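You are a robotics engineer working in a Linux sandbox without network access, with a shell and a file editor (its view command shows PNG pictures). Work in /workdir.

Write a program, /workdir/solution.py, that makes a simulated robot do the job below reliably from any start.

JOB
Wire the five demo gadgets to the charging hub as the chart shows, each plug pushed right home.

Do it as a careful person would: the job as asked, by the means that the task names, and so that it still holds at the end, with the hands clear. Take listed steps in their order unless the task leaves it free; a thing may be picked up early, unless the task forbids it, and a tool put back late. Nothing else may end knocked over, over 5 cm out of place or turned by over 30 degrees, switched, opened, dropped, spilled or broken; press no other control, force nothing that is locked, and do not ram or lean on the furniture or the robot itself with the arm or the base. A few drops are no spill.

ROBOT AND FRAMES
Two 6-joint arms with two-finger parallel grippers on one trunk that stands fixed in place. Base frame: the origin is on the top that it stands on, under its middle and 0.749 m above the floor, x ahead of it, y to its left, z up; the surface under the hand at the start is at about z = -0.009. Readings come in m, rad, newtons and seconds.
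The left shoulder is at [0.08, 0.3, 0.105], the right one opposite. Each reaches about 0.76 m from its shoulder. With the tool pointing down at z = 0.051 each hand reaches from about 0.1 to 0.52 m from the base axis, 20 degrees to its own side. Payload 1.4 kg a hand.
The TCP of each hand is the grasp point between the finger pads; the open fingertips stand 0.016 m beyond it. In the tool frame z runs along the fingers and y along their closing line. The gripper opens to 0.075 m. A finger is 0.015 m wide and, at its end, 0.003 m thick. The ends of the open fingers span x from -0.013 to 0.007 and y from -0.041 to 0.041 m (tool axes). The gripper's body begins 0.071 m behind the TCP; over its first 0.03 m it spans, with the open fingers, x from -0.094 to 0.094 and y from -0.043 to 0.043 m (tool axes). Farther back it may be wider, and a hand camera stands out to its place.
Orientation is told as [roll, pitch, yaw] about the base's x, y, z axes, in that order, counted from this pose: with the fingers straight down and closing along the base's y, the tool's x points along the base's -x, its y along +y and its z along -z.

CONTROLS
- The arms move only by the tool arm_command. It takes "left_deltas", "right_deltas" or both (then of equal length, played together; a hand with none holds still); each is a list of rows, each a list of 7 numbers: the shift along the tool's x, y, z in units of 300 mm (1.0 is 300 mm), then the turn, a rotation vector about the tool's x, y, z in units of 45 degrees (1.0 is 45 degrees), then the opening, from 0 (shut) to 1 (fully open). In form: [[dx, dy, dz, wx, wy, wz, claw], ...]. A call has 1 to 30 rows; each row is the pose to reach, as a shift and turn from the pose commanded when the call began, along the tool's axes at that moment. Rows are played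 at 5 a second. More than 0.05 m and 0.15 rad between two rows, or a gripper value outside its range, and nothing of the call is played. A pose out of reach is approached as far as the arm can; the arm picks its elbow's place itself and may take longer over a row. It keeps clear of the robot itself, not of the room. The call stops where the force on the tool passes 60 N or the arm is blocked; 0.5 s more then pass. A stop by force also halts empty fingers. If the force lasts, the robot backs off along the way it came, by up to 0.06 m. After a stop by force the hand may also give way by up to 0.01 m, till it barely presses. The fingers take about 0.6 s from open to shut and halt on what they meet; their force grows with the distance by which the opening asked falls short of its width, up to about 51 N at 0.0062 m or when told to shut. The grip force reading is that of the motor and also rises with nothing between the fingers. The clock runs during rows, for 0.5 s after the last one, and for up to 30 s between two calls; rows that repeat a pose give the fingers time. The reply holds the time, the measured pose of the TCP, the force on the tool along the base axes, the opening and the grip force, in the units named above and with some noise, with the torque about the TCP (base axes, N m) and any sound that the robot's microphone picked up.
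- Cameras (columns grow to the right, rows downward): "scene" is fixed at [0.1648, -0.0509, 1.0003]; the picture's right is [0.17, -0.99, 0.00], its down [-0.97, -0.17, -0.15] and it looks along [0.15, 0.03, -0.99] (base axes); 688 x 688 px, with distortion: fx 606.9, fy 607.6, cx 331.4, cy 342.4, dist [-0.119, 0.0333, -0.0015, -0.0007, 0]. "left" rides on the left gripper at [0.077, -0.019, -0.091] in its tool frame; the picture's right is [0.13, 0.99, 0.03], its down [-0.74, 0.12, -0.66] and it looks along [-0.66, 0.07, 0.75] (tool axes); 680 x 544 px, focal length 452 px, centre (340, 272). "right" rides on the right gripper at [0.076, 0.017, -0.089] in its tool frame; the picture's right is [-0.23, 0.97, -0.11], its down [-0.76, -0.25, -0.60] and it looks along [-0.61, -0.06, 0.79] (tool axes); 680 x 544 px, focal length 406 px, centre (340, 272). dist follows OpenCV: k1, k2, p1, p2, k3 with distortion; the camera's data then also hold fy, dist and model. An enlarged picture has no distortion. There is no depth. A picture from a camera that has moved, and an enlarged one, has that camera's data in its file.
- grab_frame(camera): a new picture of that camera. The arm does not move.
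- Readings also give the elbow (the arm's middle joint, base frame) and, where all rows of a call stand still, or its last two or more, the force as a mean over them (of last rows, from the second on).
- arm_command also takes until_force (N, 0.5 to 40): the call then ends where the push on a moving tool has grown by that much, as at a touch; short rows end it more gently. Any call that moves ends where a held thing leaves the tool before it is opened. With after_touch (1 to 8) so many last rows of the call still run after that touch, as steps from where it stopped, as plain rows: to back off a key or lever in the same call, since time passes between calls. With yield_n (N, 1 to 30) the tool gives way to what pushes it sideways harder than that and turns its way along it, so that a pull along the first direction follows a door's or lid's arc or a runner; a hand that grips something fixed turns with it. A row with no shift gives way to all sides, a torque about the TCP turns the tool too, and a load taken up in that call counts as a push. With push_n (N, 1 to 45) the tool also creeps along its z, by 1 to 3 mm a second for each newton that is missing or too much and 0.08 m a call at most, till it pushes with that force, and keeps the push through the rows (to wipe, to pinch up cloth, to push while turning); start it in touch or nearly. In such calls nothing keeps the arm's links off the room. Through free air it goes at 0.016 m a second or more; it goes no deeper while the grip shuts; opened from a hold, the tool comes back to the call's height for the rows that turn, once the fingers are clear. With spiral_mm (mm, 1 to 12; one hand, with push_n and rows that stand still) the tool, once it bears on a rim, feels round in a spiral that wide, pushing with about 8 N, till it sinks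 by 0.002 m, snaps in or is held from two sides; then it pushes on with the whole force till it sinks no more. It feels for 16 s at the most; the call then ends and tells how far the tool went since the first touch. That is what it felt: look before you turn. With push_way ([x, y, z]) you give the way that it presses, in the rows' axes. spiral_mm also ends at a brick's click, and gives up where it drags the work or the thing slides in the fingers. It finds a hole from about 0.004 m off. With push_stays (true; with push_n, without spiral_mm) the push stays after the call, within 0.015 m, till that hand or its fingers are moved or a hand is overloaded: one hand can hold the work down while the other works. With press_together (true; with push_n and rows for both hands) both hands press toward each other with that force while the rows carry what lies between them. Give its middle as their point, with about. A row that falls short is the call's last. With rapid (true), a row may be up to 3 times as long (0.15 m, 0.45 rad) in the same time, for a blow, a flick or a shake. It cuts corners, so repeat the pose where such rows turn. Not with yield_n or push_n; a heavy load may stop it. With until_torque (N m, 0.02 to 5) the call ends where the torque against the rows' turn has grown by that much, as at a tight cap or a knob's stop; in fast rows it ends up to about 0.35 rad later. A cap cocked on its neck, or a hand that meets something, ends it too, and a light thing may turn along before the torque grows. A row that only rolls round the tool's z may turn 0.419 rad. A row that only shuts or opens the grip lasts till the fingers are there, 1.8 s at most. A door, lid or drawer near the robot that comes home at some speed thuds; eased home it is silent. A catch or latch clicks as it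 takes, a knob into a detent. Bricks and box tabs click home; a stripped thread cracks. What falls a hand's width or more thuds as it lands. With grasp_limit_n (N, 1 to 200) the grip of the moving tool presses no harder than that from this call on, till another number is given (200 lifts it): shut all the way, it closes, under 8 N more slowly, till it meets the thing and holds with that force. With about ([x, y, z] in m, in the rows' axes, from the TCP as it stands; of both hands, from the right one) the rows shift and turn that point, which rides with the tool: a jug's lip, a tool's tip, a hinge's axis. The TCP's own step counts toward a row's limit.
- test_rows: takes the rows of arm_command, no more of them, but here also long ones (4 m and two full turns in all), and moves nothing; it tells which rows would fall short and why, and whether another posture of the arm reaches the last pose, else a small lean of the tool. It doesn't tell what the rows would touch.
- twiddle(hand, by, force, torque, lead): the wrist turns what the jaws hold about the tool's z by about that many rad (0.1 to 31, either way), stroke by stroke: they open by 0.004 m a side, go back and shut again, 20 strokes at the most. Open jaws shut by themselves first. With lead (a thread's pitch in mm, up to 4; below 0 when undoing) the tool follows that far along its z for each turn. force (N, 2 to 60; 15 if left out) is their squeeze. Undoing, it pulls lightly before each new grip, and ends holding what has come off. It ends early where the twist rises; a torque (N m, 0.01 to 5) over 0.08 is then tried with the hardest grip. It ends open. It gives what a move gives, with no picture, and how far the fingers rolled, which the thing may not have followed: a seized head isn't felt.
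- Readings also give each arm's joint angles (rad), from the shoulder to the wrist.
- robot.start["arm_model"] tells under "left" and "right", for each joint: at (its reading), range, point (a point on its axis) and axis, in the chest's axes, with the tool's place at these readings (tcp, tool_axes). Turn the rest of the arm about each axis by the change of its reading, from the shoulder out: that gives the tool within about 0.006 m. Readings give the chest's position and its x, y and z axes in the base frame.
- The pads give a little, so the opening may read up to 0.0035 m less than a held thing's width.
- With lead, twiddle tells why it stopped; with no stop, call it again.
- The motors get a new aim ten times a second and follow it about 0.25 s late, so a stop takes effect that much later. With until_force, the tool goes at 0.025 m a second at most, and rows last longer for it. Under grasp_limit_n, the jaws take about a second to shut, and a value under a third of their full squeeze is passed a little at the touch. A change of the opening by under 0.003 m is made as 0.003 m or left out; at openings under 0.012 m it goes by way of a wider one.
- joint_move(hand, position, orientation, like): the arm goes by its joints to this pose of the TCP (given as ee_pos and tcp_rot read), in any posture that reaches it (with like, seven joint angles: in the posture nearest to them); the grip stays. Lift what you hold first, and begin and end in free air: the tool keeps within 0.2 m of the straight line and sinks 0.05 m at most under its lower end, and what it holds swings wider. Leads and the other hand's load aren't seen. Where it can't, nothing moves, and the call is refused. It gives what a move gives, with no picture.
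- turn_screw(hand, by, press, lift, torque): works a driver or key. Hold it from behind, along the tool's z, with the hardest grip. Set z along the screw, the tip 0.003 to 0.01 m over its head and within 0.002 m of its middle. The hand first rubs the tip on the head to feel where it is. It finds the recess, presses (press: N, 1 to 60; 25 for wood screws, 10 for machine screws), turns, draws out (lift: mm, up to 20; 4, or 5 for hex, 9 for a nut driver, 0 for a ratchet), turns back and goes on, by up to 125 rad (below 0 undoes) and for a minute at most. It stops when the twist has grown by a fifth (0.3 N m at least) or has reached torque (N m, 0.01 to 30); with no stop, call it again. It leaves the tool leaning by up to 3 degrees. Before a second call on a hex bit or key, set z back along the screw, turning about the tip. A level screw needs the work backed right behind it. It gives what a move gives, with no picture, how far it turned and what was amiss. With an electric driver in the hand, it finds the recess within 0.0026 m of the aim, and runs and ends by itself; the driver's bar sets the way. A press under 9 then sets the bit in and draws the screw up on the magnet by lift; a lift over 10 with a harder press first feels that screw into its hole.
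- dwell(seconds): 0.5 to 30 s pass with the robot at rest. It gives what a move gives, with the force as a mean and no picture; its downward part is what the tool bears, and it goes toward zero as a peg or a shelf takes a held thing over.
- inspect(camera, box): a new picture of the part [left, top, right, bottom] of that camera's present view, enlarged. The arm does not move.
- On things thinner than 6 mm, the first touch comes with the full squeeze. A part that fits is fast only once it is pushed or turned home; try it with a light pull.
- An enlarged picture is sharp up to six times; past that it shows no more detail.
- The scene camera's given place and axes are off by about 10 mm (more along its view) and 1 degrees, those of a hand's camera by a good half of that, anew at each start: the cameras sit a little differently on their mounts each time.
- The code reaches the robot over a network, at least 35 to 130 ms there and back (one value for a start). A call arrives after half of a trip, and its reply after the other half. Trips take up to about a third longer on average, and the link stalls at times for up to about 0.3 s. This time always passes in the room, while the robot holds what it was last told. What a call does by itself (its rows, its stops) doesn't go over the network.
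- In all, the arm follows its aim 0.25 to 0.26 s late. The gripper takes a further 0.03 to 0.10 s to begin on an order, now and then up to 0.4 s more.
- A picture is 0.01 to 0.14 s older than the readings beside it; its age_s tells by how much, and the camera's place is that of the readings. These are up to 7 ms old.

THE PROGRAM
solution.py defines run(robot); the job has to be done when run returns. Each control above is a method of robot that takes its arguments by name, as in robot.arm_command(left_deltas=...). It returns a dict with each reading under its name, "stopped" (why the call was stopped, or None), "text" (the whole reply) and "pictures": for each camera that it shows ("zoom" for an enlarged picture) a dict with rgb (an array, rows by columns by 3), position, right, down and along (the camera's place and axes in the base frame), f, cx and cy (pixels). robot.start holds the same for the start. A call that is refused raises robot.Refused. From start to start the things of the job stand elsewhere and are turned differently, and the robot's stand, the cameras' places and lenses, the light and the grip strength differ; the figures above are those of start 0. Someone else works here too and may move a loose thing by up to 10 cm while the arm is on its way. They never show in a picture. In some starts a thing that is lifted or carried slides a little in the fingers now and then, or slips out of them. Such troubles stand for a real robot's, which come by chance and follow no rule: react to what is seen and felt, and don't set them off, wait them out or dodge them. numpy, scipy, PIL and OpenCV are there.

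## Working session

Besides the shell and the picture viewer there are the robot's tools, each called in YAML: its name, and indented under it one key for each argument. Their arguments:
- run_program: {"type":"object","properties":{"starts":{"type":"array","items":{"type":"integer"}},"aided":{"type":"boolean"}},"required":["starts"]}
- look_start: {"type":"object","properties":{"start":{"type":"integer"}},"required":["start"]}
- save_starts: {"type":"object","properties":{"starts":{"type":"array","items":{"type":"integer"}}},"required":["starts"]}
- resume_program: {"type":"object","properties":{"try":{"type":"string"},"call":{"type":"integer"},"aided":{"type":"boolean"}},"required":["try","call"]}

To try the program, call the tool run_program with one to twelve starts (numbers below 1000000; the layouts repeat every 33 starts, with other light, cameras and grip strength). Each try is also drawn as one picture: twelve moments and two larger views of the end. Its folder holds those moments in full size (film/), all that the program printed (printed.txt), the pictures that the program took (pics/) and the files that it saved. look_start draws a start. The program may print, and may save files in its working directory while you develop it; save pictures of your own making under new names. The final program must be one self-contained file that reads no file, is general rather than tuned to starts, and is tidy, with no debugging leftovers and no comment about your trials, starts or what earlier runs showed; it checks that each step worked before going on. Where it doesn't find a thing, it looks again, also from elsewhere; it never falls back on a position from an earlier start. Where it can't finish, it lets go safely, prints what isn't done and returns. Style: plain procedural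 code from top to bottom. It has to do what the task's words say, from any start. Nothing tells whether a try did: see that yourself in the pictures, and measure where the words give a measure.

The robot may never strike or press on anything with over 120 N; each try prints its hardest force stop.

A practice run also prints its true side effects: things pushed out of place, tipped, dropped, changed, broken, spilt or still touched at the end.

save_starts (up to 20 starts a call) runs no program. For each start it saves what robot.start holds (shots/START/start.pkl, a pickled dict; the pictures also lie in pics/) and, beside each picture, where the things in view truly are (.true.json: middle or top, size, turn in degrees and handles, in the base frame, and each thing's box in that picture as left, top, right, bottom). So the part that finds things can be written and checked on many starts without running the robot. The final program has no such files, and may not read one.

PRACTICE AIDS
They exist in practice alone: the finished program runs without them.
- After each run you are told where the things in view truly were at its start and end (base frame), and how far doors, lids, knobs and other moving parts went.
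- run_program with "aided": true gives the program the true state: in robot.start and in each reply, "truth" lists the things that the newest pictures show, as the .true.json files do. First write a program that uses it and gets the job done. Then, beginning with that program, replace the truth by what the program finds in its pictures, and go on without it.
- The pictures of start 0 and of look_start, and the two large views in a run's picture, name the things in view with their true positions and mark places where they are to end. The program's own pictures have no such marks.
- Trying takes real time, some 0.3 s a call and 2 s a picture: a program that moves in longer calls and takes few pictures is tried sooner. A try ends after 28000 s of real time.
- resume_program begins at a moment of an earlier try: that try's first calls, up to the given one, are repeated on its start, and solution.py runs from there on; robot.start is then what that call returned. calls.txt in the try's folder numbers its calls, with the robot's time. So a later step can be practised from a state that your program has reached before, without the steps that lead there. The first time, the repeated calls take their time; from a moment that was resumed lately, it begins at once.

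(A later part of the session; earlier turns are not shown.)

View /workdir/tmp/m0.png

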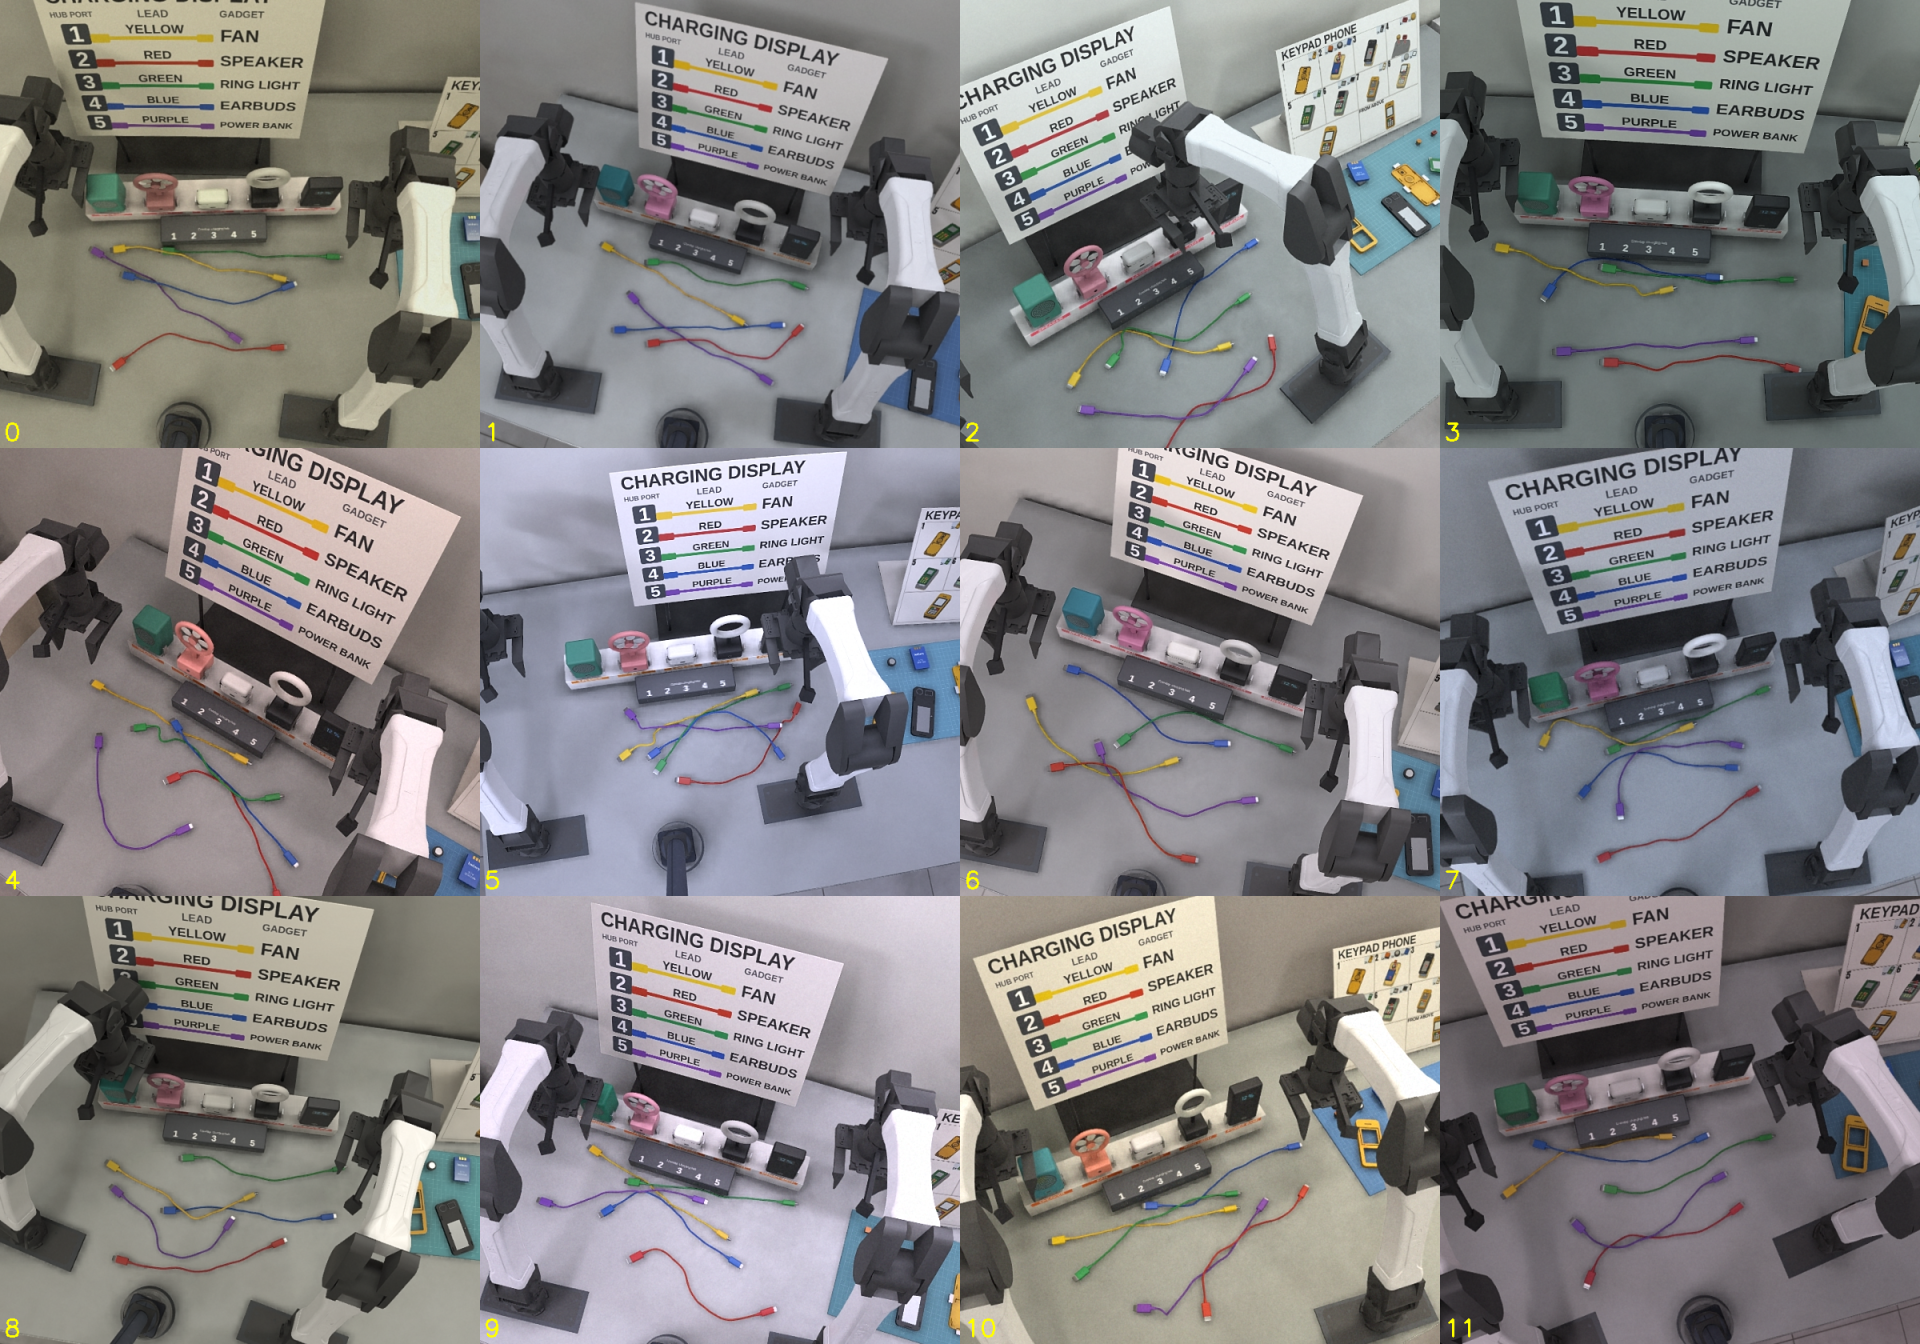

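View /workdir/tmp/m1.png

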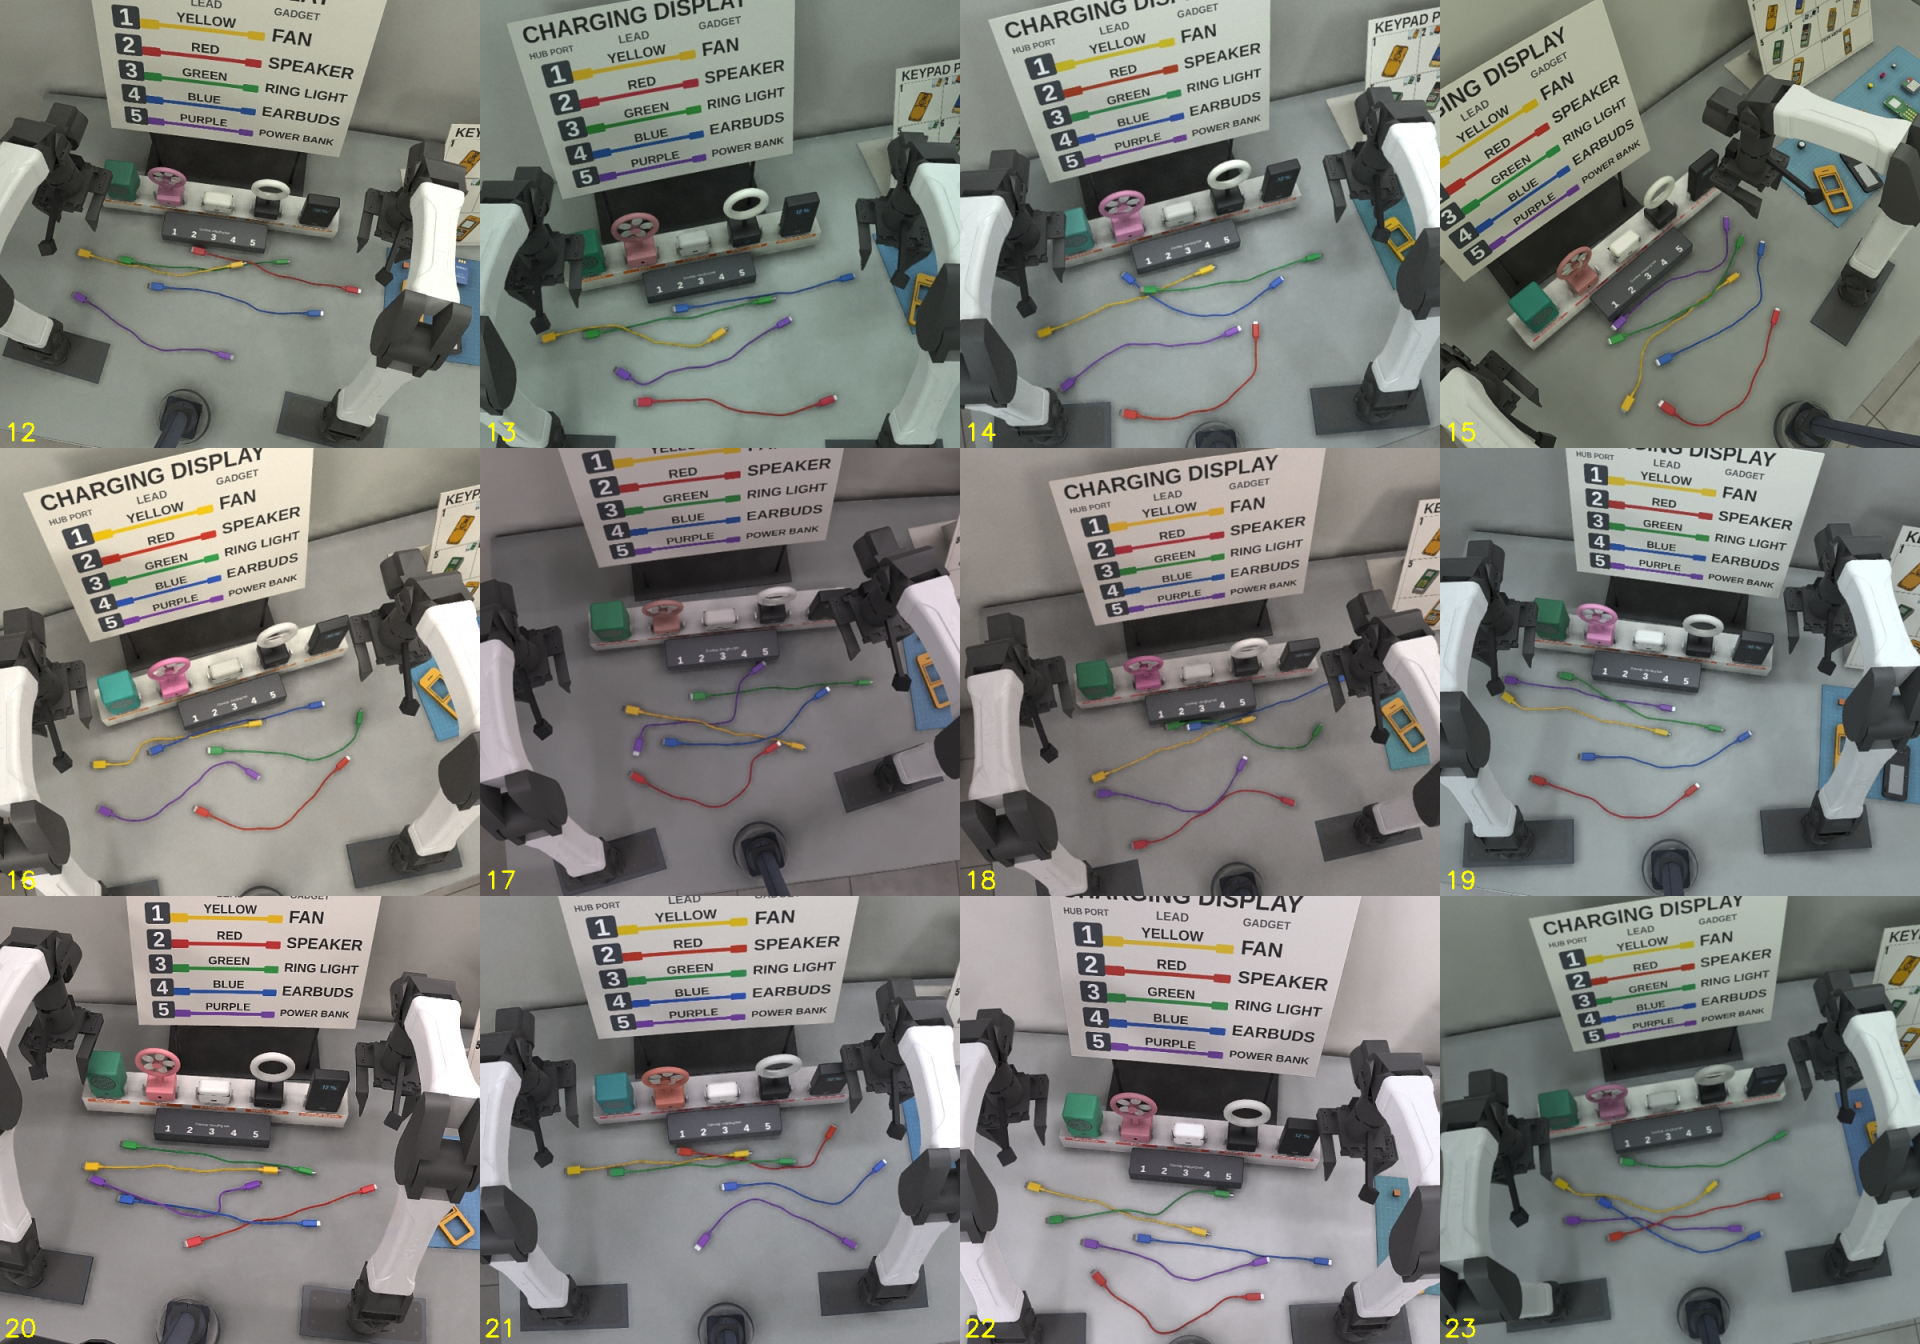

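View /workdir/tmp/m2.png

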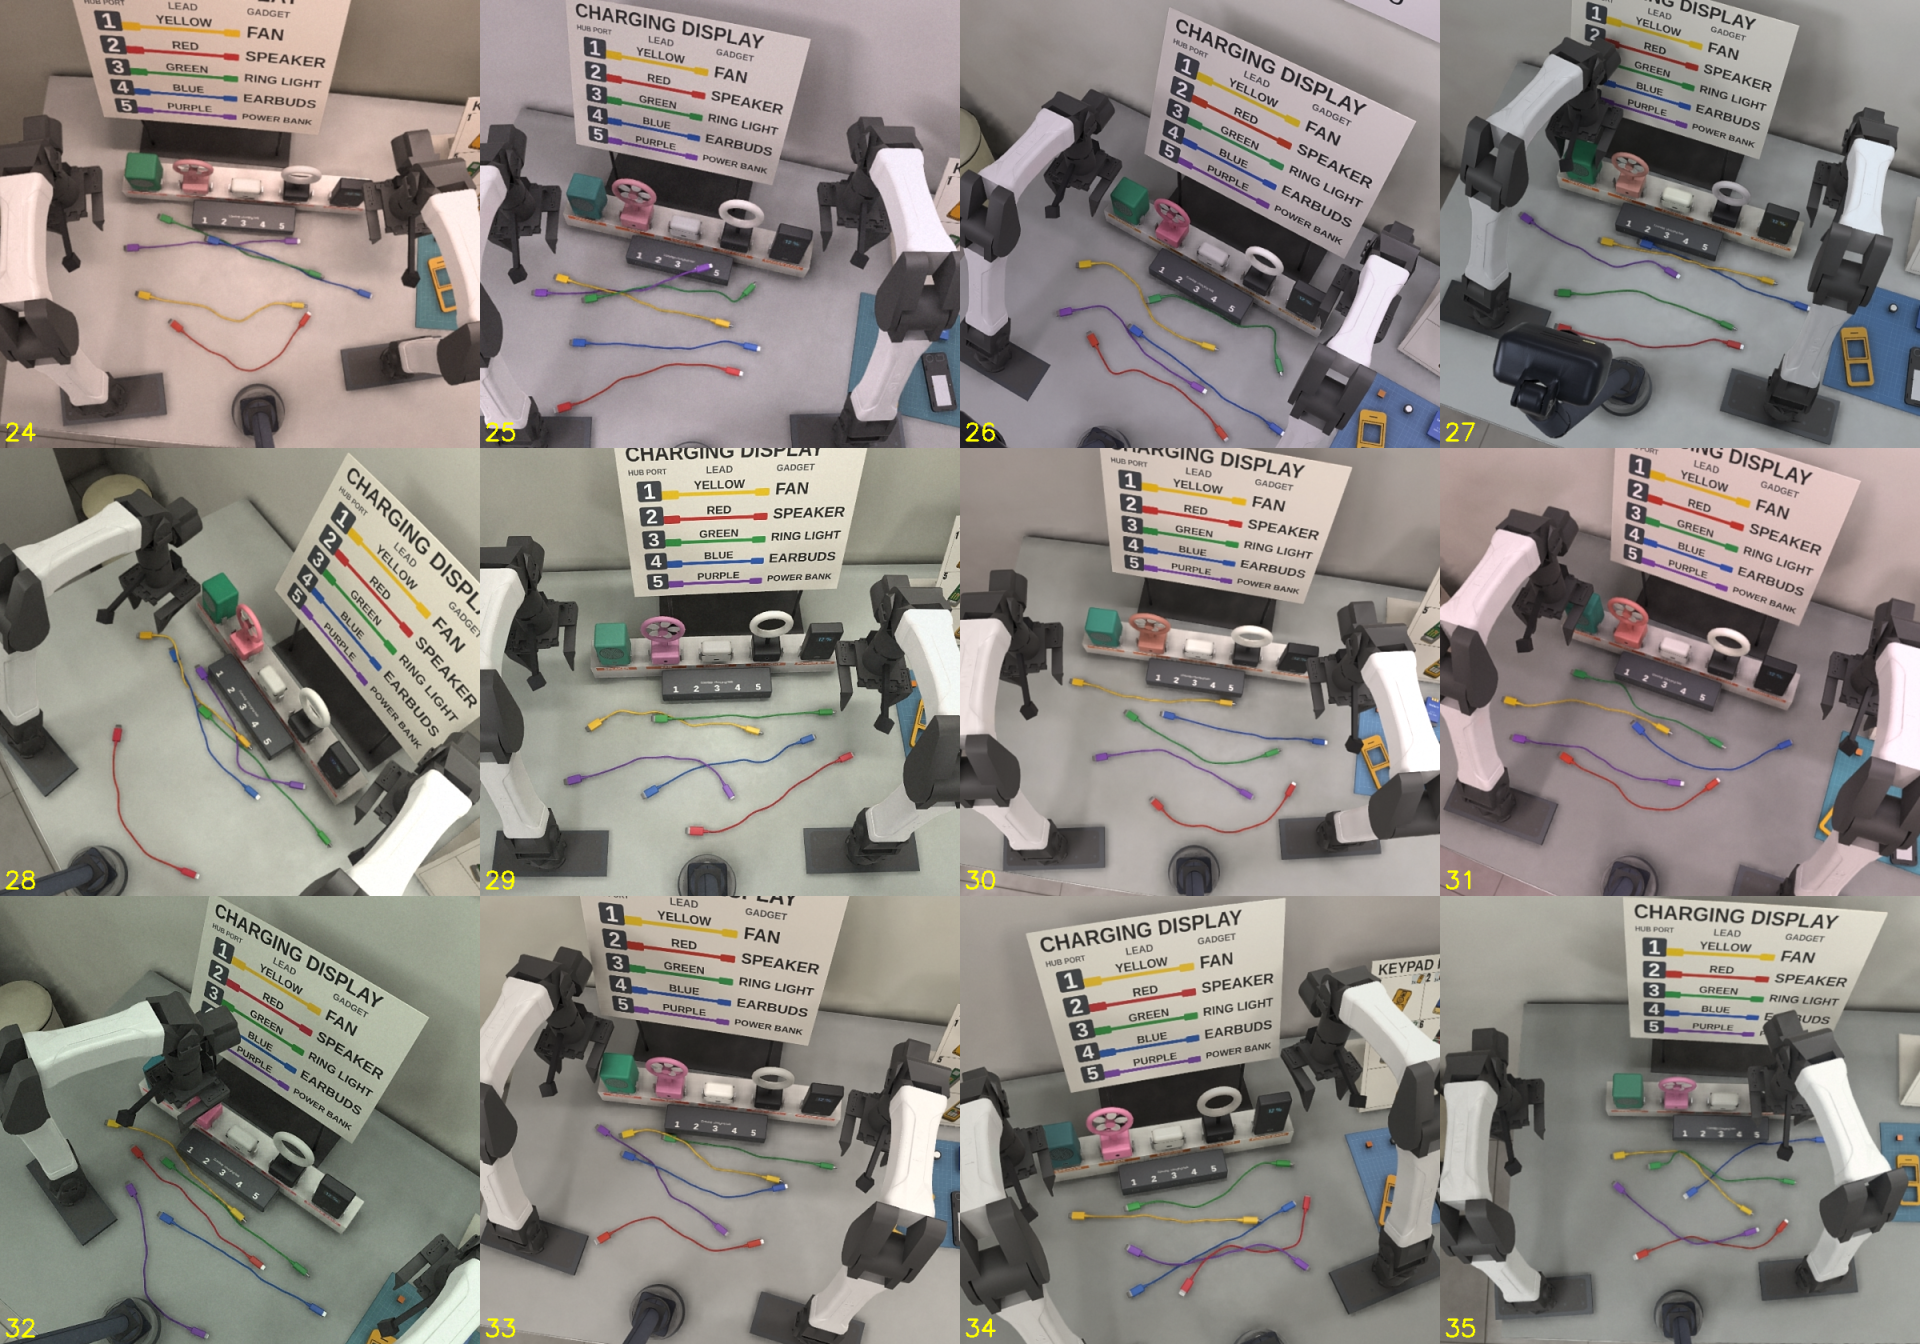

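```bash
cd /workdir; cat > tmp/tr.py <<'E'
import json,pickle,collections,numpy as np
names=collections.Counter()
for s in range(40):
    al={}
    for c in ('scene','left','right'):
        for t in json.load(open(f'shots/{s}/pics/000_{c}.true.json'))['things']:
            al[t['name']]=t
    names.update(al.keys())
    d=pickle.load(open(f'shots/{s}/start.pkl','rb'))
    p=d['pictures']
    print(s,p['scene']['position'],p['scene']['f'],p['scene']['rgb'].shape,p['left']['f'],p['right']['f'],p['left']['rgb'].shape,'dist' in p['left'], d['left_ee_pos'],d['right_ee_pos'], al.get('wiring chart',{}).get('centre'),al.get('wiring chart',{}).get('yaw'))
print(names)
E
python3 tmp/tr.py
```

```text
0 [ 0.1648 -0.0509  1.0003] 606.9 (688, 688, 3) 451.9 405.5 (544, 680, 3) False [0.3975, 0.2959, 0.1156] [0.3972, -0.296, 0.12] None None
1 [ 0.0686 -0.0531  0.9625] 560.4 (688, 688, 3) 426.6 425.0 (544, 680, 3) False [0.3962, 0.2955, 0.1144] [0.3969, -0.2958, 0.1201] [0.594, -0.046, 0.208] -99.0
2 [-0.0216  0.1504  0.9514] 676.9 (688, 688, 3) 439.6 435.1 (544, 680, 3) False [0.3965, 0.2952, 0.1251] [0.3869, -0.2249, 0.1311] [0.62, -0.149, 0.206] -97.0
3 [0.051  0.0119 1.0156] 682.0 (688, 688, 3) 444.4 401.4 (544, 680, 3) False [0.397, 0.2947, 0.1312] [0.3049, -0.2961, 0.1259] None None
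4 [-0.0135 -0.1614  0.9498] 637.0 (688, 688, 3) 487.6 497.8 (544, 680, 3) False [0.3975, 0.2954, 0.1099] [0.3053, -0.2969, 0.1257] None None
5 [-0.0262 -0.0454  1.0408] 609.0 (688, 688, 3) 451.0 487.2 (544, 680, 3) False [0.3971, 0.2961, 0.1252] [0.307, -0.296, 0.1294] [0.541, -0.195, 0.207] -92.0
6 [-0.0479 -0.0752  1.2889] 857.1 (688, 688, 3) 444.1 407.8 (544, 680, 3) False [0.3978, 0.2956, 0.1222] [0.3033, -0.2963, 0.1274] None None
7 [0.181  0.0216 1.0101] 606.5 (688, 688, 3) 476.5 491.8 (544, 680, 3) False [0.3972, 0.2954, 0.1148] [0.3978, -0.2955, 0.1195] None None
8 [ 0.1421 -0.1227  1.0111] 599.1 (688, 688, 3) 474.5 466.3 (544, 680, 3) False [0.388, 0.2212, 0.1229] [0.3977, -0.2957, 0.1203] None None
9 [ 0.0492 -0.0476  0.9827] 591.8 (688, 688, 3) 488.2 409.2 (544, 680, 3) False [0.3967, 0.2953, 0.115] [0.3974, -0.2954, 0.1203] None None
10 [-0.0219  0.0929  0.9195] 620.7 (688, 688, 3) 429.3 499.2 (544, 680, 3) False [0.3967, 0.296, 0.122] [0.3974, -0.2957, 0.1198] None None
11 [0.1812 0.0683 0.9797] 607.5 (688, 688, 3) 425.7 488.4 (544, 680, 3) False [0.3968, 0.2954, 0.1299] [0.3053, -0.2961, 0.1257] None None
12 [ 0.0595 -0.0672  1.0055] 595.7 (688, 688, 3) 465.7 429.0 (544, 680, 3) False [0.3039, 0.2964, 0.1358] [0.3963, -0.296, 0.1201] None None
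13 [-0.0597  0.0128  0.9642] 658.2 (688, 688, 3) 501.3 450.2 (544, 680, 3) False [0.3047, 0.2958, 0.1307] [0.3947, -0.2959, 0.1227] None None
14 [-0.0178  0.0427  0.9641] 639.6 (688, 688, 3) 441.6 473.6 (544, 680, 3) False [0.304, 0.2964, 0.1355] [0.3981, -0.2961, 0.1269] None None
15 [0.1669 0.2158 0.9689] 622.1 (688, 688, 3) 402.9 436.7 (544, 680, 3) False [0.3982, 0.2955, 0.1115] [0.3059, -0.2964, 0.1253] None None
16 [0.1512 0.0527 0.9691] 609.8 (688, 688, 3) 478.5 445.0 (544, 680, 3) False [0.3961, 0.2957, 0.1277] [0.3988, -0.2966, 0.1276] None None
17 [0.192  0.0439 0.9938] 608.4 (688, 688, 3) 407.2 415.0 (544, 680, 3) False [0.3977, 0.2957, 0.1204] [0.3057, -0.2966, 0.1253] None None
18 [0.1218 0.046  1.02  ] 594.8 (688, 688, 3) 484.7 504.8 (544, 680, 3) False [0.3983, 0.296, 0.1256] [0.3055, -0.2968, 0.1251] None None
19 [0.0443 0.0191 0.9714] 598.3 (688, 688, 3) 488.9 440.4 (544, 680, 3) False [0.3953, 0.2959, 0.1149] [0.397, -0.2954, 0.1201] None None
20 [-0.0995 -0.0648  0.9257] 650.1 (688, 688, 3) 451.6 448.6 (544, 680, 3) False [0.3936, 0.2893, 0.1339] [0.3968, -0.2959, 0.1205] None None
21 [0.1184 0.0135 1.0147] 634.8 (688, 688, 3) 495.9 403.0 (544, 680, 3) False [0.3939, 0.2953, 0.1255] [0.3975, -0.2962, 0.13] None None
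22 [-0.0338  0.0058  0.978 ] 653.9 (688, 688, 3) 415.9 438.4 (544, 680, 3) False [0.3968, 0.2954, 0.1252] [0.3061, -0.2965, 0.1253] None None
23 [0.1439 0.0366 0.9801] 589.2 (688, 688, 3) 480.9 492.8 (544, 680, 3) False [0.3053, 0.296, 0.1213] [0.3976, -0.2959, 0.12] None None
24 [0.1586 0.0238 1.0108] 604.2 (688, 688, 3) 440.5 450.2 (544, 680, 3) False [0.3964, 0.2958, 0.1288] [0.3035, -0.2959, 0.127] None None
25 [0.005  0.0087 0.9599] 622.3 (688, 688, 3) 431.3 417.0 (544, 680, 3) False [0.3987, 0.2961, 0.1201] [0.3976, -0.2963, 0.1201] None None
26 [-0.0807 -0.2379  1.2992] 831.9 (688, 688, 3) 456.9 453.2 (544, 680, 3) False [0.397, 0.2954, 0.1152] [0.3976, -0.2969, 0.127] None None
27 [-0.2322 -0.1388  1.2796] 840.2 (688, 688, 3) 444.3 466.1 (544, 680, 3) False [0.3873, 0.2207, 0.1222] [0.3971, -0.2959, 0.1202] [0.549, 0.078, 0.207] -92.0
28 [ 0.1481 -0.1841  0.9625] 624.7 (688, 688, 3) 454.3 404.2 (544, 680, 3) False [0.3938, 0.2955, 0.1156] [0.3981, -0.2953, 0.12] None None
29 [-2.900e-02  3.000e-04  9.615e-01] 608.6 (688, 688, 3) 460.6 435.1 (544, 680, 3) False [0.3961, 0.2957, 0.1199] [0.3063, -0.2966, 0.1252] None None
30 [0.1311 0.0046 0.9724] 557.9 (688, 688, 3) 492.0 408.2 (544, 680, 3) False [0.3948, 0.2955, 0.1206] [0.3058, -0.2967, 0.1251] None None
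31 [ 0.0269 -0.0743  0.9528] 601.5 (688, 688, 3) 491.3 455.2 (544, 680, 3) False [0.3965, 0.2963, 0.1246] [0.3968, -0.2962, 0.1256] None None
32 [ 0.1032 -0.1569  0.9918] 642.2 (688, 688, 3) 478.7 435.0 (544, 680, 3) False [0.2977, 0.2442, 0.1347] [0.3977, -0.2958, 0.1263] None None
33 [ 0.1113 -0.1023  0.9895] 585.3 (688, 688, 3) 462.8 422.8 (544, 680, 3) False [0.3977, 0.296, 0.1157] [0.3968, -0.2961, 0.1201] None None
34 [-0.0383  0.1358  0.9281] 622.1 (688, 688, 3) 483.6 489.9 (544, 680, 3) False [0.3962, 0.2956, 0.1144] [0.3968, -0.296, 0.1201] None None
35 [0.1752 0.0227 1.0158] 557.9 (688, 688, 3) 431.8 423.6 (544, 680, 3) False [0.3964, 0.295, 0.1251] [0.3871, -0.2248, 0.1311] [0.62, -0.149, 0.206] -97.0
36 [-0.0675 -0.154   1.3271] 848.6 (688, 688, 3) 486.2 477.0 (544, 680, 3) False [0.3967, 0.2946, 0.131] [0.3051, -0.296, 0.1259] None None
37 [-0.0123 -0.1563  0.9514] 608.7 (688, 688, 3) 438.6 409.3 (544, 680, 3) False [0.3972, 0.2954, 0.1097] [0.3053, -0.2969, 0.1255] None None
38 [ 0.0878 -0.0947  1.0583] 520.9 (688, 688, 3) 418.6 414.8 (544, 680, 3) False [0.3969, 0.2961, 0.1251] [0.3071, -0.296, 0.1294] None None
39 [-0.0264  0.0443  0.9314] 613.0 (688, 688, 3) 449.4 414.3 (544, 680, 3) False [0.3974, 0.2956, 0.1222] [0.3033, -0.2964, 0.1273] None None
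Counter({'yellow lead': 40, 'yellow large plug': 40, 'yellow round plug': 40, 'red lead': 40, 'red large plug': 40, 'red small plug': 40, 'green lead': 40, 'green large plug': 40, 'green round plug': 40, 'blue lead': 40, 'blue large plug': 40, 'blue small plug': 40, 'purple lead': 40, 'purple large plug': 40, 'purple small plug': 40, 'camera module': 30, 'wiring chart': 5, 'front cover': 4, 'phone battery': 1})
```

```bash
cd /workdir; cat > tmp/tr2.py <<'E'
import json,pickle,collections,numpy as np
for s in range(36):
    al={}
    for c in ('scene',):
        for t in json.load(open(f'shots/{s}/pics/000_{c}.true.json'))['things']:
            al[t['name']]=t
    print(s,' '.join(f"{n[0]}{n.split()[1][0]}({int(t['centre'][0]*1000)},{int(t['centre'][1]*1000)},{int(t['centre'][2]*1000)},{t['yaw']:.0f},t{t['tilt']},h{(t['foot_top_z'][1]-t['foot_top_z'][0])*1000:.0f})" for n,t in al.items() if 'plug' in n))
E
python3 tmp/tr2.py | head -14; python3 - <<'E'
import json,collections
c=collections.Counter()
for s in range(40):
    for t in json.load(open(f'/workdir/shots/{s}/pics/000_scene.true.json'))['things']:
        if 'plug' in t['name']: c[(t['name'].split()[1],tuple(t['size']))]+=1; 
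        if 'plug' in t['name'] and (t['foot_top_z'][1]-t['foot_top_z'][0]>0.0125 ): print(s,t['name'],t['centre'],t['tilt'],t['foot_top_z'])
print(c)
E
```

```text
0 yl(343,194,-5,17,t87,h9) yr(333,-146,-3,174,t90,h11) rl(109,152,-5,47,t90,h8) rs(190,-160,-5,-168,t90,h8) gl(354,91,-5,7,t90,h8) gr(394,-250,-3,-173,t90,h11) bl(289,164,-5,-5,t88,h9) bs(318,-164,-5,-151,t90,h8) pl(328,239,-5,-20,t90,h8) ps(198,-73,-5,154,t90,h8)
1 yl(384,231,-4,-22,t90,h8) yr(254,-88,-2,158,t90,h12) rl(181,88,-4,16,t88,h9) rs(248,-218,-4,-128,t90,h8) gl(363,120,-4,8,t90,h8) gr(350,-214,-2,168,t90,h12) bl(199,166,-4,9,t90,h8) bs(254,-171,-4,-171,t90,h8) pl(272,150,-4,-39,t90,h8) ps(136,-160,-4,155,t90,h8)
2 yl(357,99,-3,26,t90,h8) yr(230,-163,-2,160,t90,h10) rl(138,67,-3,24,t90,h8) rs(175,-239,-3,-124,t90,h8) gl(342,20,-3,16,t88,h10) gr(284,-263,-2,177,t90,h10) bl(271,-52,-3,33,t90,h8) bs(371,-363,-3,177,t90,h8) pl(292,113,-3,-45,t90,h8) ps(170,-175,-3,-166,t90,h8)
3 yl(361,306,-3,-11,t90,h8) yr(267,-12,-1,-167,t87,h14) rl(133,95,-3,-3,t90,h8) rs(111,-241,-3,162,t90,h8) gl(313,96,-3,-12,t90,h8) gr(280,-246,-2,178,t90,h11) bl(273,212,-2,56,t87,h10) bs(290,-101,-3,174,t90,h8) pl(156,183,-3,2,t90,h8) ps(166,-159,-3,-179,t90,h8)
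4 yl(392,266,-1,-7,t90,h8) yr(349,-75,1,172,t90,h12) rl(264,32,-1,48,t90,h8) rs(127,-230,-1,128,t90,h8) gl(337,139,0,29,t86,h11) gr(297,-159,1,-149,t89,h13) bl(366,71,2,-36,t88,h12) bs(201,-227,-1,150,t90,h8) pl(275,204,-1,-66,t90,h8) ps(176,-24,-1,-133,t90,h8)
5 yl(216,82,4,27,t80,h15) yr(310,-218,3,-170,t90,h11) rl(138,-37,2,-16,t90,h7) rs(255,-312,4,-125,t85,h14) gl(180,9,2,46,t88,h10) gr(311,-294,3,-173,t90,h11) bl(210,19,2,29,t90,h7) bs(164,-251,2,114,t88,h10) pl(305,58,4,-56,t76,h17) ps(226,-251,2,173,t92,h11)
6 yl(334,272,0,-57,t90,h8) yr(265,-19,1,-151,t90,h10) rl(219,194,0,19,t88,h10) rs(88,-79,0,179,t90,h8) gl(294,78,0,48,t88,h10) gr(328,-234,1,167,t90,h10) bl(420,206,0,-6,t90,h8) bs(317,-106,0,-172,t90,h8) pl(267,120,0,-60,t88,h10) ps(215,-175,0,-165,t90,h8)
7 yl(385,248,-2,62,t90,h8) yr(383,-55,0,-164,t90,h12) rl(131,141,-2,18,t90,h8) rs(233,-178,-2,-155,t90,h9) gl(352,102,-2,16,t90,h8) gr(449,-229,0,-164,t90,h12) bl(270,170,-2,46,t90,h8) bs(289,-140,-2,171,t90,h9) pl(225,101,-2,91,t90,h8) ps(336,-155,-2,163,t90,h9)
8 yl(261,194,-4,-11,t90,h8) yr(304,-109,-2,-134,t88,h11) rl(79,94,-4,6,t90,h8) rs(232,-200,-4,-136,t90,h8) gl(338,46,-4,25,t90,h8) gr(433,-270,-3,-147,t90,h10) bl(215,39,-3,21,t87,h10) bs(323,-281,-4,-152,t90,h8) pl(212,163,-4,-19,t90,h8) ps(232,-89,-4,-103,t90,h8)
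9 yl(406,262,3,-22,t90,h9) yr(277,-56,4,158,t90,h11) rl(194,110,3,40,t90,h9) rs(138,-176,3,-152,t90,h9) gl(353,158,3,4,t88,h10) gr(376,-184,4,-176,t90,h11) bl(278,198,3,46,t90,h9) bs(226,-92,3,159,t90,h9) pl(267,335,3,-5,t90,h9) ps(343,12,3,174,t90,h9)
10 yl(354,242,0,-4,t90,h8) yr(332,-98,1,176,t90,h11) rl(153,2,1,82,t89,h9) rs(329,-254,1,-137,t90,h9) gl(279,208,0,28,t90,h8) gr(363,-111,2,172,t88,h12) bl(380,51,0,-13,t90,h8) bs(437,-273,1,179,t90,h9) pl(183,110,3,-18,t77,h18) ps(323,-163,1,-141,t90,h9)
11 yl(386,265,4,16,t90,h8) yr(373,-68,5,160,t90,h11) rl(166,175,4,48,t90,h8) rs(183,-143,4,-165,t90,h8) gl(313,74,4,-31,t90,h8) gr(296,-259,5,169,t90,h11) bl(453,177,4,-38,t88,h10) bs(344,-134,4,-177,t90,h8) pl(268,160,4,-64,t89,h8) ps(255,-136,4,-175,t90,h8)
12 yl(276,306,1,-2,t90,h8) yr(335,-25,6,-155,t90,h11) rl(345,62,1,0,t90,h8) rs(345,-279,2,-177,t90,h9) gl(285,211,2,4,t90,h11) gr(367,-119,3,-163,t90,h11) bl(245,128,1,10,t90,h8) bs(273,-210,2,-165,t90,h9) pl(179,283,1,-13,t90,h8) ps(140,-47,2,-180,t90,h9)
13 yl(287,337,2,20,t90,h8) yr(299,7,4,-144,t90,h12) rl(165,140,2,5,t90,h8) rs(172,-195,2,-159,t90,h9) gl(296,252,2,13,t90,h8) gr(373,-84,4,-167,t90,h12) bl(354,79,2,10,t90,h8) bs(428,-254,2,-164,t90,h9) pl(217,184,2,-28,t90,h8) ps(326,-120,2,-149,t90,h9)
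3 yellow round plug [0.267, -0.012, -0.001] 87 [-0.008, 0.006]
4 green round plug [0.297, -0.159, 0.001] 89 [-0.005, 0.008]
5 yellow large plug [0.216, 0.082, 0.004] 80 [-0.004, 0.011]
5 red small plug [0.255, -0.312, 0.004] 85 [-0.003, 0.011]
5 purple large plug [0.305, 0.058, 0.004] 76 [-0.004, 0.013]
10 purple large plug [0.183, 0.11, 0.003] 77 [-0.006, 0.012]
14 green large plug [0.317, 0.107, 0.003] 96 [-0.005, 0.01]
20 purple small plug [0.276, -0.078, -0.001] 88 [-0.008, 0.006]
21 green round plug [0.328, -0.144, 0.004] 89 [-0.002, 0.011]
24 green round plug [0.268, -0.157, -0.003] 88 [-0.01, 0.003]
25 green round plug [0.356, -0.122, 0.0] 90 [-0.008, 0.007]
25 purple small plug [0.391, -0.026, 0.032] 98 [0.025, 0.039]
28 yellow round plug [0.382, 0.002, -0.002] 88 [-0.008, 0.005]
36 yellow round plug [0.267, -0.011, -0.001] 87 [-0.008, 0.006]
37 green round plug [0.297, -0.159, 0.001] 89 [-0.005, 0.008]
37 blue large plug [0.369, 0.069, 0.001] 85 [-0.006, 0.009]
38 yellow large plug [0.216, 0.081, 0.004] 80 [-0.004, 0.011]
38 red small plug [0.255, -0.312, 0.004] 84 [-0.003, 0.011]
38 purple large plug [0.306, 0.058, 0.004] 76 [-0.004, 0.013]
Counter({('small', (0.013, 0.008, 0.044)): 120, ('large', (0.015, 0.008, 0.043)): 85, ('large', (0.016, 0.008, 0.045)): 45, ('large', (0.016, 0.008, 0.044)): 35, ('round', (0.012, 0.012, 0.05)): 18, ('round', (0.011, 0.011, 0.045)): 16, ('large', (0.016, 0.008, 0.046)): 15, ('large', (0.016, 0.008, 0.043)): 15, ('round', (0.011, 0.011, 0.046)): 14, ('round', (0.012, 0.012, 0.049)): 14, ('round', (0.011, 0.011, 0.047)): 6, ('large', (0.015, 0.008, 0.042)): 5, ('round', (0.011, 0.011, 0.048)): 4, ('round', (0.01, 0.01, 0.044)): 4, ('round', (0.01, 0.01, 0.043)): 2, ('round', (0.011, 0.011, 0.044)): 2})Exception ignored on flushing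 sys.stdout:
BrokenPipeError: [Errno 32] Broken pipe
```

```bash
cd /workdir; mkdir -p dev; cat > dev/base.py <<'E'
import numpy as np, cv2, pickle, time
from scipy.spatial.transform import Rotation as Rot
R0=np.diag([-1.,1,-1])
def Rrpy(r): return Rot.from_euler('xyz',r).as_matrix()@R0
def rpy(R): return Rot.from_matrix(R@R0).as_euler('xyz')
class B:
    def __init__(s,robot):
        s.r=robot; s.last=robot.start
        s.cmd={h:s.pose(h) for h in('left','right')}
        s.claw={h:min(1,s.last[h+'_gripper_width']/0.075) for h in('left','right')}
        s.log=[]
    def pose(s,h): return np.array(s.last[h+'_ee_pos']),Rrpy(s.last[h+'_tcp_rot'])
    def move(s,h,p,R=None,claw=None,step=0.03,astep=0.12,hold=0,**kw):
        p0,Rc=s.cmd[h]; p=np.array(p,float)
        if R is None: R=Rc
        if claw is not None: s.claw[h]=claw
        d=Rc.T@(p-p0); w=Rot.from_matrix(Rc.T@R).as_rotvec()
        n=max(1,int(np.ceil(max(np.linalg.norm(d)/step,np.linalg.norm(w)/astep))))
        if n+hold>30:
            s.move(h,(p0+p)/2,Rc@Rot.from_rotvec(w/2).as_matrix(),step=step,astep=astep,**kw)
            return s.move(h,p,R,step=step,astep=astep,hold=hold,**kw)
        rows=[[*(d*k/n/0.3),*(w*k/n/(np.pi/4)),s.claw[h]] for k in list(range(1,n+1))+[n]*hold]
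        s.last=s.r.arm_command(**{h+'_deltas':[[float(x) for x in r] for r in rows]},**kw)
        s.cmd[h]=(p,R)
        return s.last
    def show(s,h,tag=''):
        p,R=s.pose(h); pc,Rc=s.cmd[h]
        print(tag,h,'t',s.last['t'],'pos',np.round(p*1000,1),'err',np.round((p-pc)*1000,1),'aerr',np.round(np.degrees(Rot.from_matrix(R@Rc.T).as_rotvec()),1),'F',s.last[h+'_contact_force'],'T',s.last[h+'_torque'],'w',s.last[h+'_gripper_width'],s.last[h+'_finger_force'],'stop',s.last['stopped'])
    def pic(s,c,tag='',box=None):
        r=s.r.grab_frame(camera=c) if box is None else s.r.inspect(camera=c,box=[int(b) for b in box])
        s.log.append((tag,c,r))
        return r
    def save(s,n='log.pkl'): pickle.dump(s.log,open(n,'wb'))
E
cat > dev/e1.py <<'E'
def run(robot):
    b=B(robot)
    r=b.pic('scene','z',[150,190,500,480]); print(r['text']); print({k:(v if k!='rgb' else v.shape) for k,v in r['pictures']['zoom'].items()}); print(r.keys())
    b.pic('scene','z',[260,220,400,330])
    r=b.move('left',[0.30,0.25,0.12],Rrpy([0,-0.3,0])); b.show('left'); print(r['text']); print(r['pictures'].keys())
    for y in (0.2,0.1,0.02):
        b.move('left',[0.36,y,0.07],Rrpy([0,-0.4,0])); b.show('left')
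        r=b.pic('left','v')
    print(r['text'])
    b.move('left',[0.32,0.02,0.035],Rrpy([0,-0.4,0])); b.show('left')
    r=b.pic('left','v')
    r=b.pic('left','v',[240,60,440,220]);print(r['text']); print({k:(v if k!='rgb' else v.shape) for k,v in r['pictures']['zoom'].items()})
    b.pic('scene','s')
    b.move('left',[0.30,0.25,0.12],Rrpy([0,-0.3,0])); b.show('left')
    b.move('right',[0.30,-0.25,0.12],Rrpy([0,-0.3,0])); b.show('right')
    for y in (-0.22,-0.1):
        b.move('right',[0.40,y,0.07],Rrpy([0,-0.4,0])); b.show('right')
        r=b.pic('right','v')
    b.save()
E
cat dev/base.py dev/e1.py > solution.py
```

```text
(no output)
```

run_program:
  starts: [0]
  aided: true

```text
start 0: the program ran to its end; ended at 14 s after 19 calls; force stops 0; side effects: none; picture: runs/004_start0/film.png
truly, at the start (base frame, m): yellow lead middle [0.343, 0.026, -0.004]; yellow large plug middle [0.343, 0.194, -0.005], turned 17.0 degrees; yellow round plug middle [0.333, -0.146, -0.003], turned 174.0 degrees; red lead middle [0.172, 0.006, -0.007]; red large plug middle [0.109, 0.152, -0.005], turned 47.0 degrees; red small plug middle [0.19, -0.16, -0.005], turned -168.0 degrees; green lead middle [0.374, -0.079, -0.007]; green large plug middle [0.354, 0.091, -0.005], turned 7.0 degrees; green round plug middle [0.394, -0.25, -0.003], turned -173.0 degrees; blue lead middle [0.279, -0.005, -0.006]; blue large plug middle [0.289, 0.164, -0.005], turned -5.0 degrees; blue small plug middle [0.318, -0.164, -0.005], turned -151.0 degrees; purple lead middle [0.266, 0.082, -0.007]; purple large plug middle [0.328, 0.239, -0.005], turned -20.0 degrees; purple small plug middle [0.198, -0.073, -0.005], turned 154.0 degrees; camera module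 middle [0.477, -0.416, 0.006], turned -80.0 degrees
truly, at the end (base frame, m): yellow lead middle [0.343, 0.026, -0.004]; yellow large plug middle [0.343, 0.194, -0.005], turned 17.0 degrees; yellow round plug middle [0.333, -0.146, -0.003], turned 174.0 degrees; red lead middle [0.172, 0.006, -0.007]; red large plug middle [0.109, 0.152, -0.005], turned 47.0 degrees; red small plug middle [0.19, -0.16, -0.005], turned -168.0 degrees; green lead middle [0.374, -0.079, -0.007]; green large plug middle [0.354, 0.091, -0.005], turned 7.0 degrees; green round plug middle [0.394, -0.25, -0.003], turned -173.0 degrees; blue lead middle [0.279, -0.005, -0.006]; blue large plug middle [0.289, 0.164, -0.005], turned -5.0 degrees; blue small plug middle [0.318, -0.164, -0.005], turned -151.0 degrees; purple lead middle [0.266, 0.082, -0.007]; purple large plug middle [0.328, 0.239, -0.005], turned -20.0 degrees; purple small plug middle [0.198, -0.073, -0.005], turned 154.0 degrees; wiring chart middle [0.607, 0.08, 0.21], turned -82.0 degrees
 (688, 688, 3)}
dict_keys(['stopped', 'text', '1.93 times; it has an f, cx and cy of its own', 'truth', 'pictures'])
 left t 1.6 pos [300.  250.3 120.9] err [0.  0.3 0.9] aerr [-0.3  0.6 -0.3] F [1.1, 0.5, 1.3] T [-0.04, 0.02, -0.03] w 0.075 0.0 stop None
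t: 1.6
left_ee_pos: [0.3, 0.2503, 0.1209]
left_tcp_rot: [-0.006, -0.289, -0.004]
left_contact_force: [1.1, 0.5, 1.3]
left_torque: [-0.04, 0.02, -0.03]
left_gripper_width: 0.075
left_finger_force: 0.0
left_joint angles: [0.204, -0.204, 0.0, 2.014, 1.045, 1.621, 0.192]
left_elbow: [0.027, 0.3071, 0.364]
right_ee_pos: [0.3972, -0.2957, 0.1199]
right_tcp_rot: [0.007, 0.031, -0.004]
right_contact_force: [-0.5, 0.0, 0.3]
right_torque: [0.01, -0.02, 0.01]
right_gripper_width: 0.075
right_finger_force: 0.0
right_joint angles: [0.007, 0.459, 0.0, 1.285, 1.429, 1.564, 0.01]
right_elbow: [0.197, -0.2991, 0.342]
left joints allow a turn about the tool's z of: [2.443, -1.92]
chest position: [0.0001, -0.0001, 0.1051]
chest axes: [[1.0, 0.0, 0.0], [0.0, 1.0, 0.0], [0.0, 0.0, 1.0]]
dict_keys([])
 left t 3.0 pos [357.8 201.   71. ] err [-2.2  1.   1. ] aerr [-0.4  0.3 -0. ] F [-0.1, 0.8, 0.6] T [-0.01, 0.02, -0.03] w 0.075 0.0 stop None
 left t 4.5 pos [359.1 102.   70.6] err [-0.9  2.   0.6] aerr [-0.6 -0.  -0.1] F [-2.1, 2.1, -1.2] T [-0.05, 0.0, -0.06] w 0.075 0.1 stop None
 left t 5.8 pos [359.5  21.   71.5] err [-0.5  1.   1.5] aerr [-0.6  0.1 -0.1] F [-2.3, 2.4, -0.8] T [-0.05, -0.02, -0.05] w 0.075 0.1 stop None
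taken
 left t 7.0 pos [320.2  20.4  31.1] err [ 0.2  0.4 -3.9] aerr [ 0.3  1.1 -0.1] F [2.2, -2.6, 0.1] T [0.08, 0.05, -0.04] w 0.075 0.1 stop None
3.40 times; it has an f, cx and cy of its own
{'position': array([0.2146, 0.0005, 0.0895]), 'right': array([-0.1085,  0.9916, -0.0698]), 'down': array([0.4426, 0.111 , 0.8898]), 'along': array([ 0.8902,  0.0657, -0.4509]), 'f': 1536.3, 'cx': 340.0, 'cy': 720.8, 'age_s': 0.028, 'rgb': (544, 680, 3)}
 left t 9.8 pos [299.5 250.2 116.2] err [-0.5  0.2 -3.8] aerr [0.4 0.5 0. ] F [-0.8, -0.4, -2.8] T [-0.02, -0.08, 0.03] w 0.075 0.2 stop None
 right t 11.2 pos [ 300.7 -249.5  121.2] err [0.7 0.5 1.2] aerr [0.3 0.1 0.1] F [2.3, 0.6, 1.9] T [0.03, 0.03, 0.08] w 0.075 0.0 stop None
 right t 12.6 pos [ 395.9 -220.3   69.3] err [-4.1 -0.3 -0.7] aerr [0.1 0.4 0.3] F [-1.9, -0.8, -0.8] T [-0.02, 0.02, -0.03] w 0.075 0.0 stop None
 right t 14.1 pos [398.4 -99.5  70.9] err [-1.6  0.5  0.9] aerr [ 0.4 -0.2  0.6] F [-2.5, -1.8, -1.7] T [0.01, -0.03, 0.02] w 0.075 0.0 stop None
```

```bash
cd /workdir; ls -R runs/004_start0; cat runs/004_start0/calls.txt | cut -c1-200; cat > dev/mont.py <<'E'
import sys,cv2,numpy as np
def mont(files,out,cols=3,w=640,rot=False):
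    ims=[]
    for f in files:
        im=cv2.imread(f) if isinstance(f,str) else f
        if rot: im=im[::-1,::-1].copy()
        im=cv2.resize(im,(w,int(w*im.shape[0]/im.shape[1])),interpolation=cv2.INTER_AREA)
        if isinstance(f,str): cv2.putText(im,f.split('/')[-1][:-4],(4,16),0,0.5,(0,255,255),1)
        ims.append(im)
    h=max(i.shape[0] for i in ims)
    ims=[np.pad(i,((0,h-i.shape[0]),(0,0),(0,0))) for i in ims]
    while len(ims)%cols: ims.append(ims[0]*0)
    cv2.imwrite(out,np.vstack([np.hstack(ims[i:i+cols]) for i in range(0,len(ims),cols)]))
if __name__=='__main__':
    a=sys.argv[1:]; rot='-r' in a; a=[x for x in a if x!='-r']
    mont(a[3:],a[0],int(a[1]),int(a[2]),rot)
E
```

```text
runs/004_start0:
calls.txt
film
film.png
log.pkl
pics
printed.txt
solution.py

runs/004_start0/film:
00_0s.png
01_0s.png
02_6s.png
03_6s.png
04_6s.png
05_7s.png
06_7s.png
07_13s.png
08_13s.png
09_13s.png
10_14s.png
11_14s.png

runs/004_start0/pics:
000_left.json
000_left.png
000_right.json
000_right.png
000_scene.json
000_scene.png
001_zoom.json
001_zoom.png
002_zoom.json
002_zoom.png
005_left.json
005_left.png
007_left.json
007_left.png
010_left.json
010_left.png
012_left.json
012_left.png
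013_zoom.json
013_zoom.png
014_scene.json
014_scene.png
019_right.json
019_right.png
021_right.json
021_right.png
1 0.1 s inspect
2 0.2 s inspect
3 1.6 s arm_command
4 3.0 s arm_command
5 3.1 s grab_frame
6 4.5 s arm_command
7 4.6 s grab_frame
8 5.8 s arm_command
9 5.9 s grab_frame
10 7.0 s arm_command
11 7.1 s grab_frame
12 7.2 s inspect
13 7.4 s grab_frame
14 9.8 s arm_command
15 11.2 s arm_command
16 12.6 s arm_command
17 12.7 s grab_frame
18 14.1 s arm_command
19 14.2 s grab_frame
```

```bash
cd /workdir; P=runs/004_start0/pics; python3 dev/mont.py tmp/a.png 3 640 -r $P/005_left.png $P/007_left.png $P/010_left.png $P/012_left.png $P/013_zoom.png $P/021_right.png; python3 dev/mont.py tmp/b.png 3 640 $P/001_zoom.png $P/002_zoom.png $P/014_scene.png
```

```text
(no output)
```

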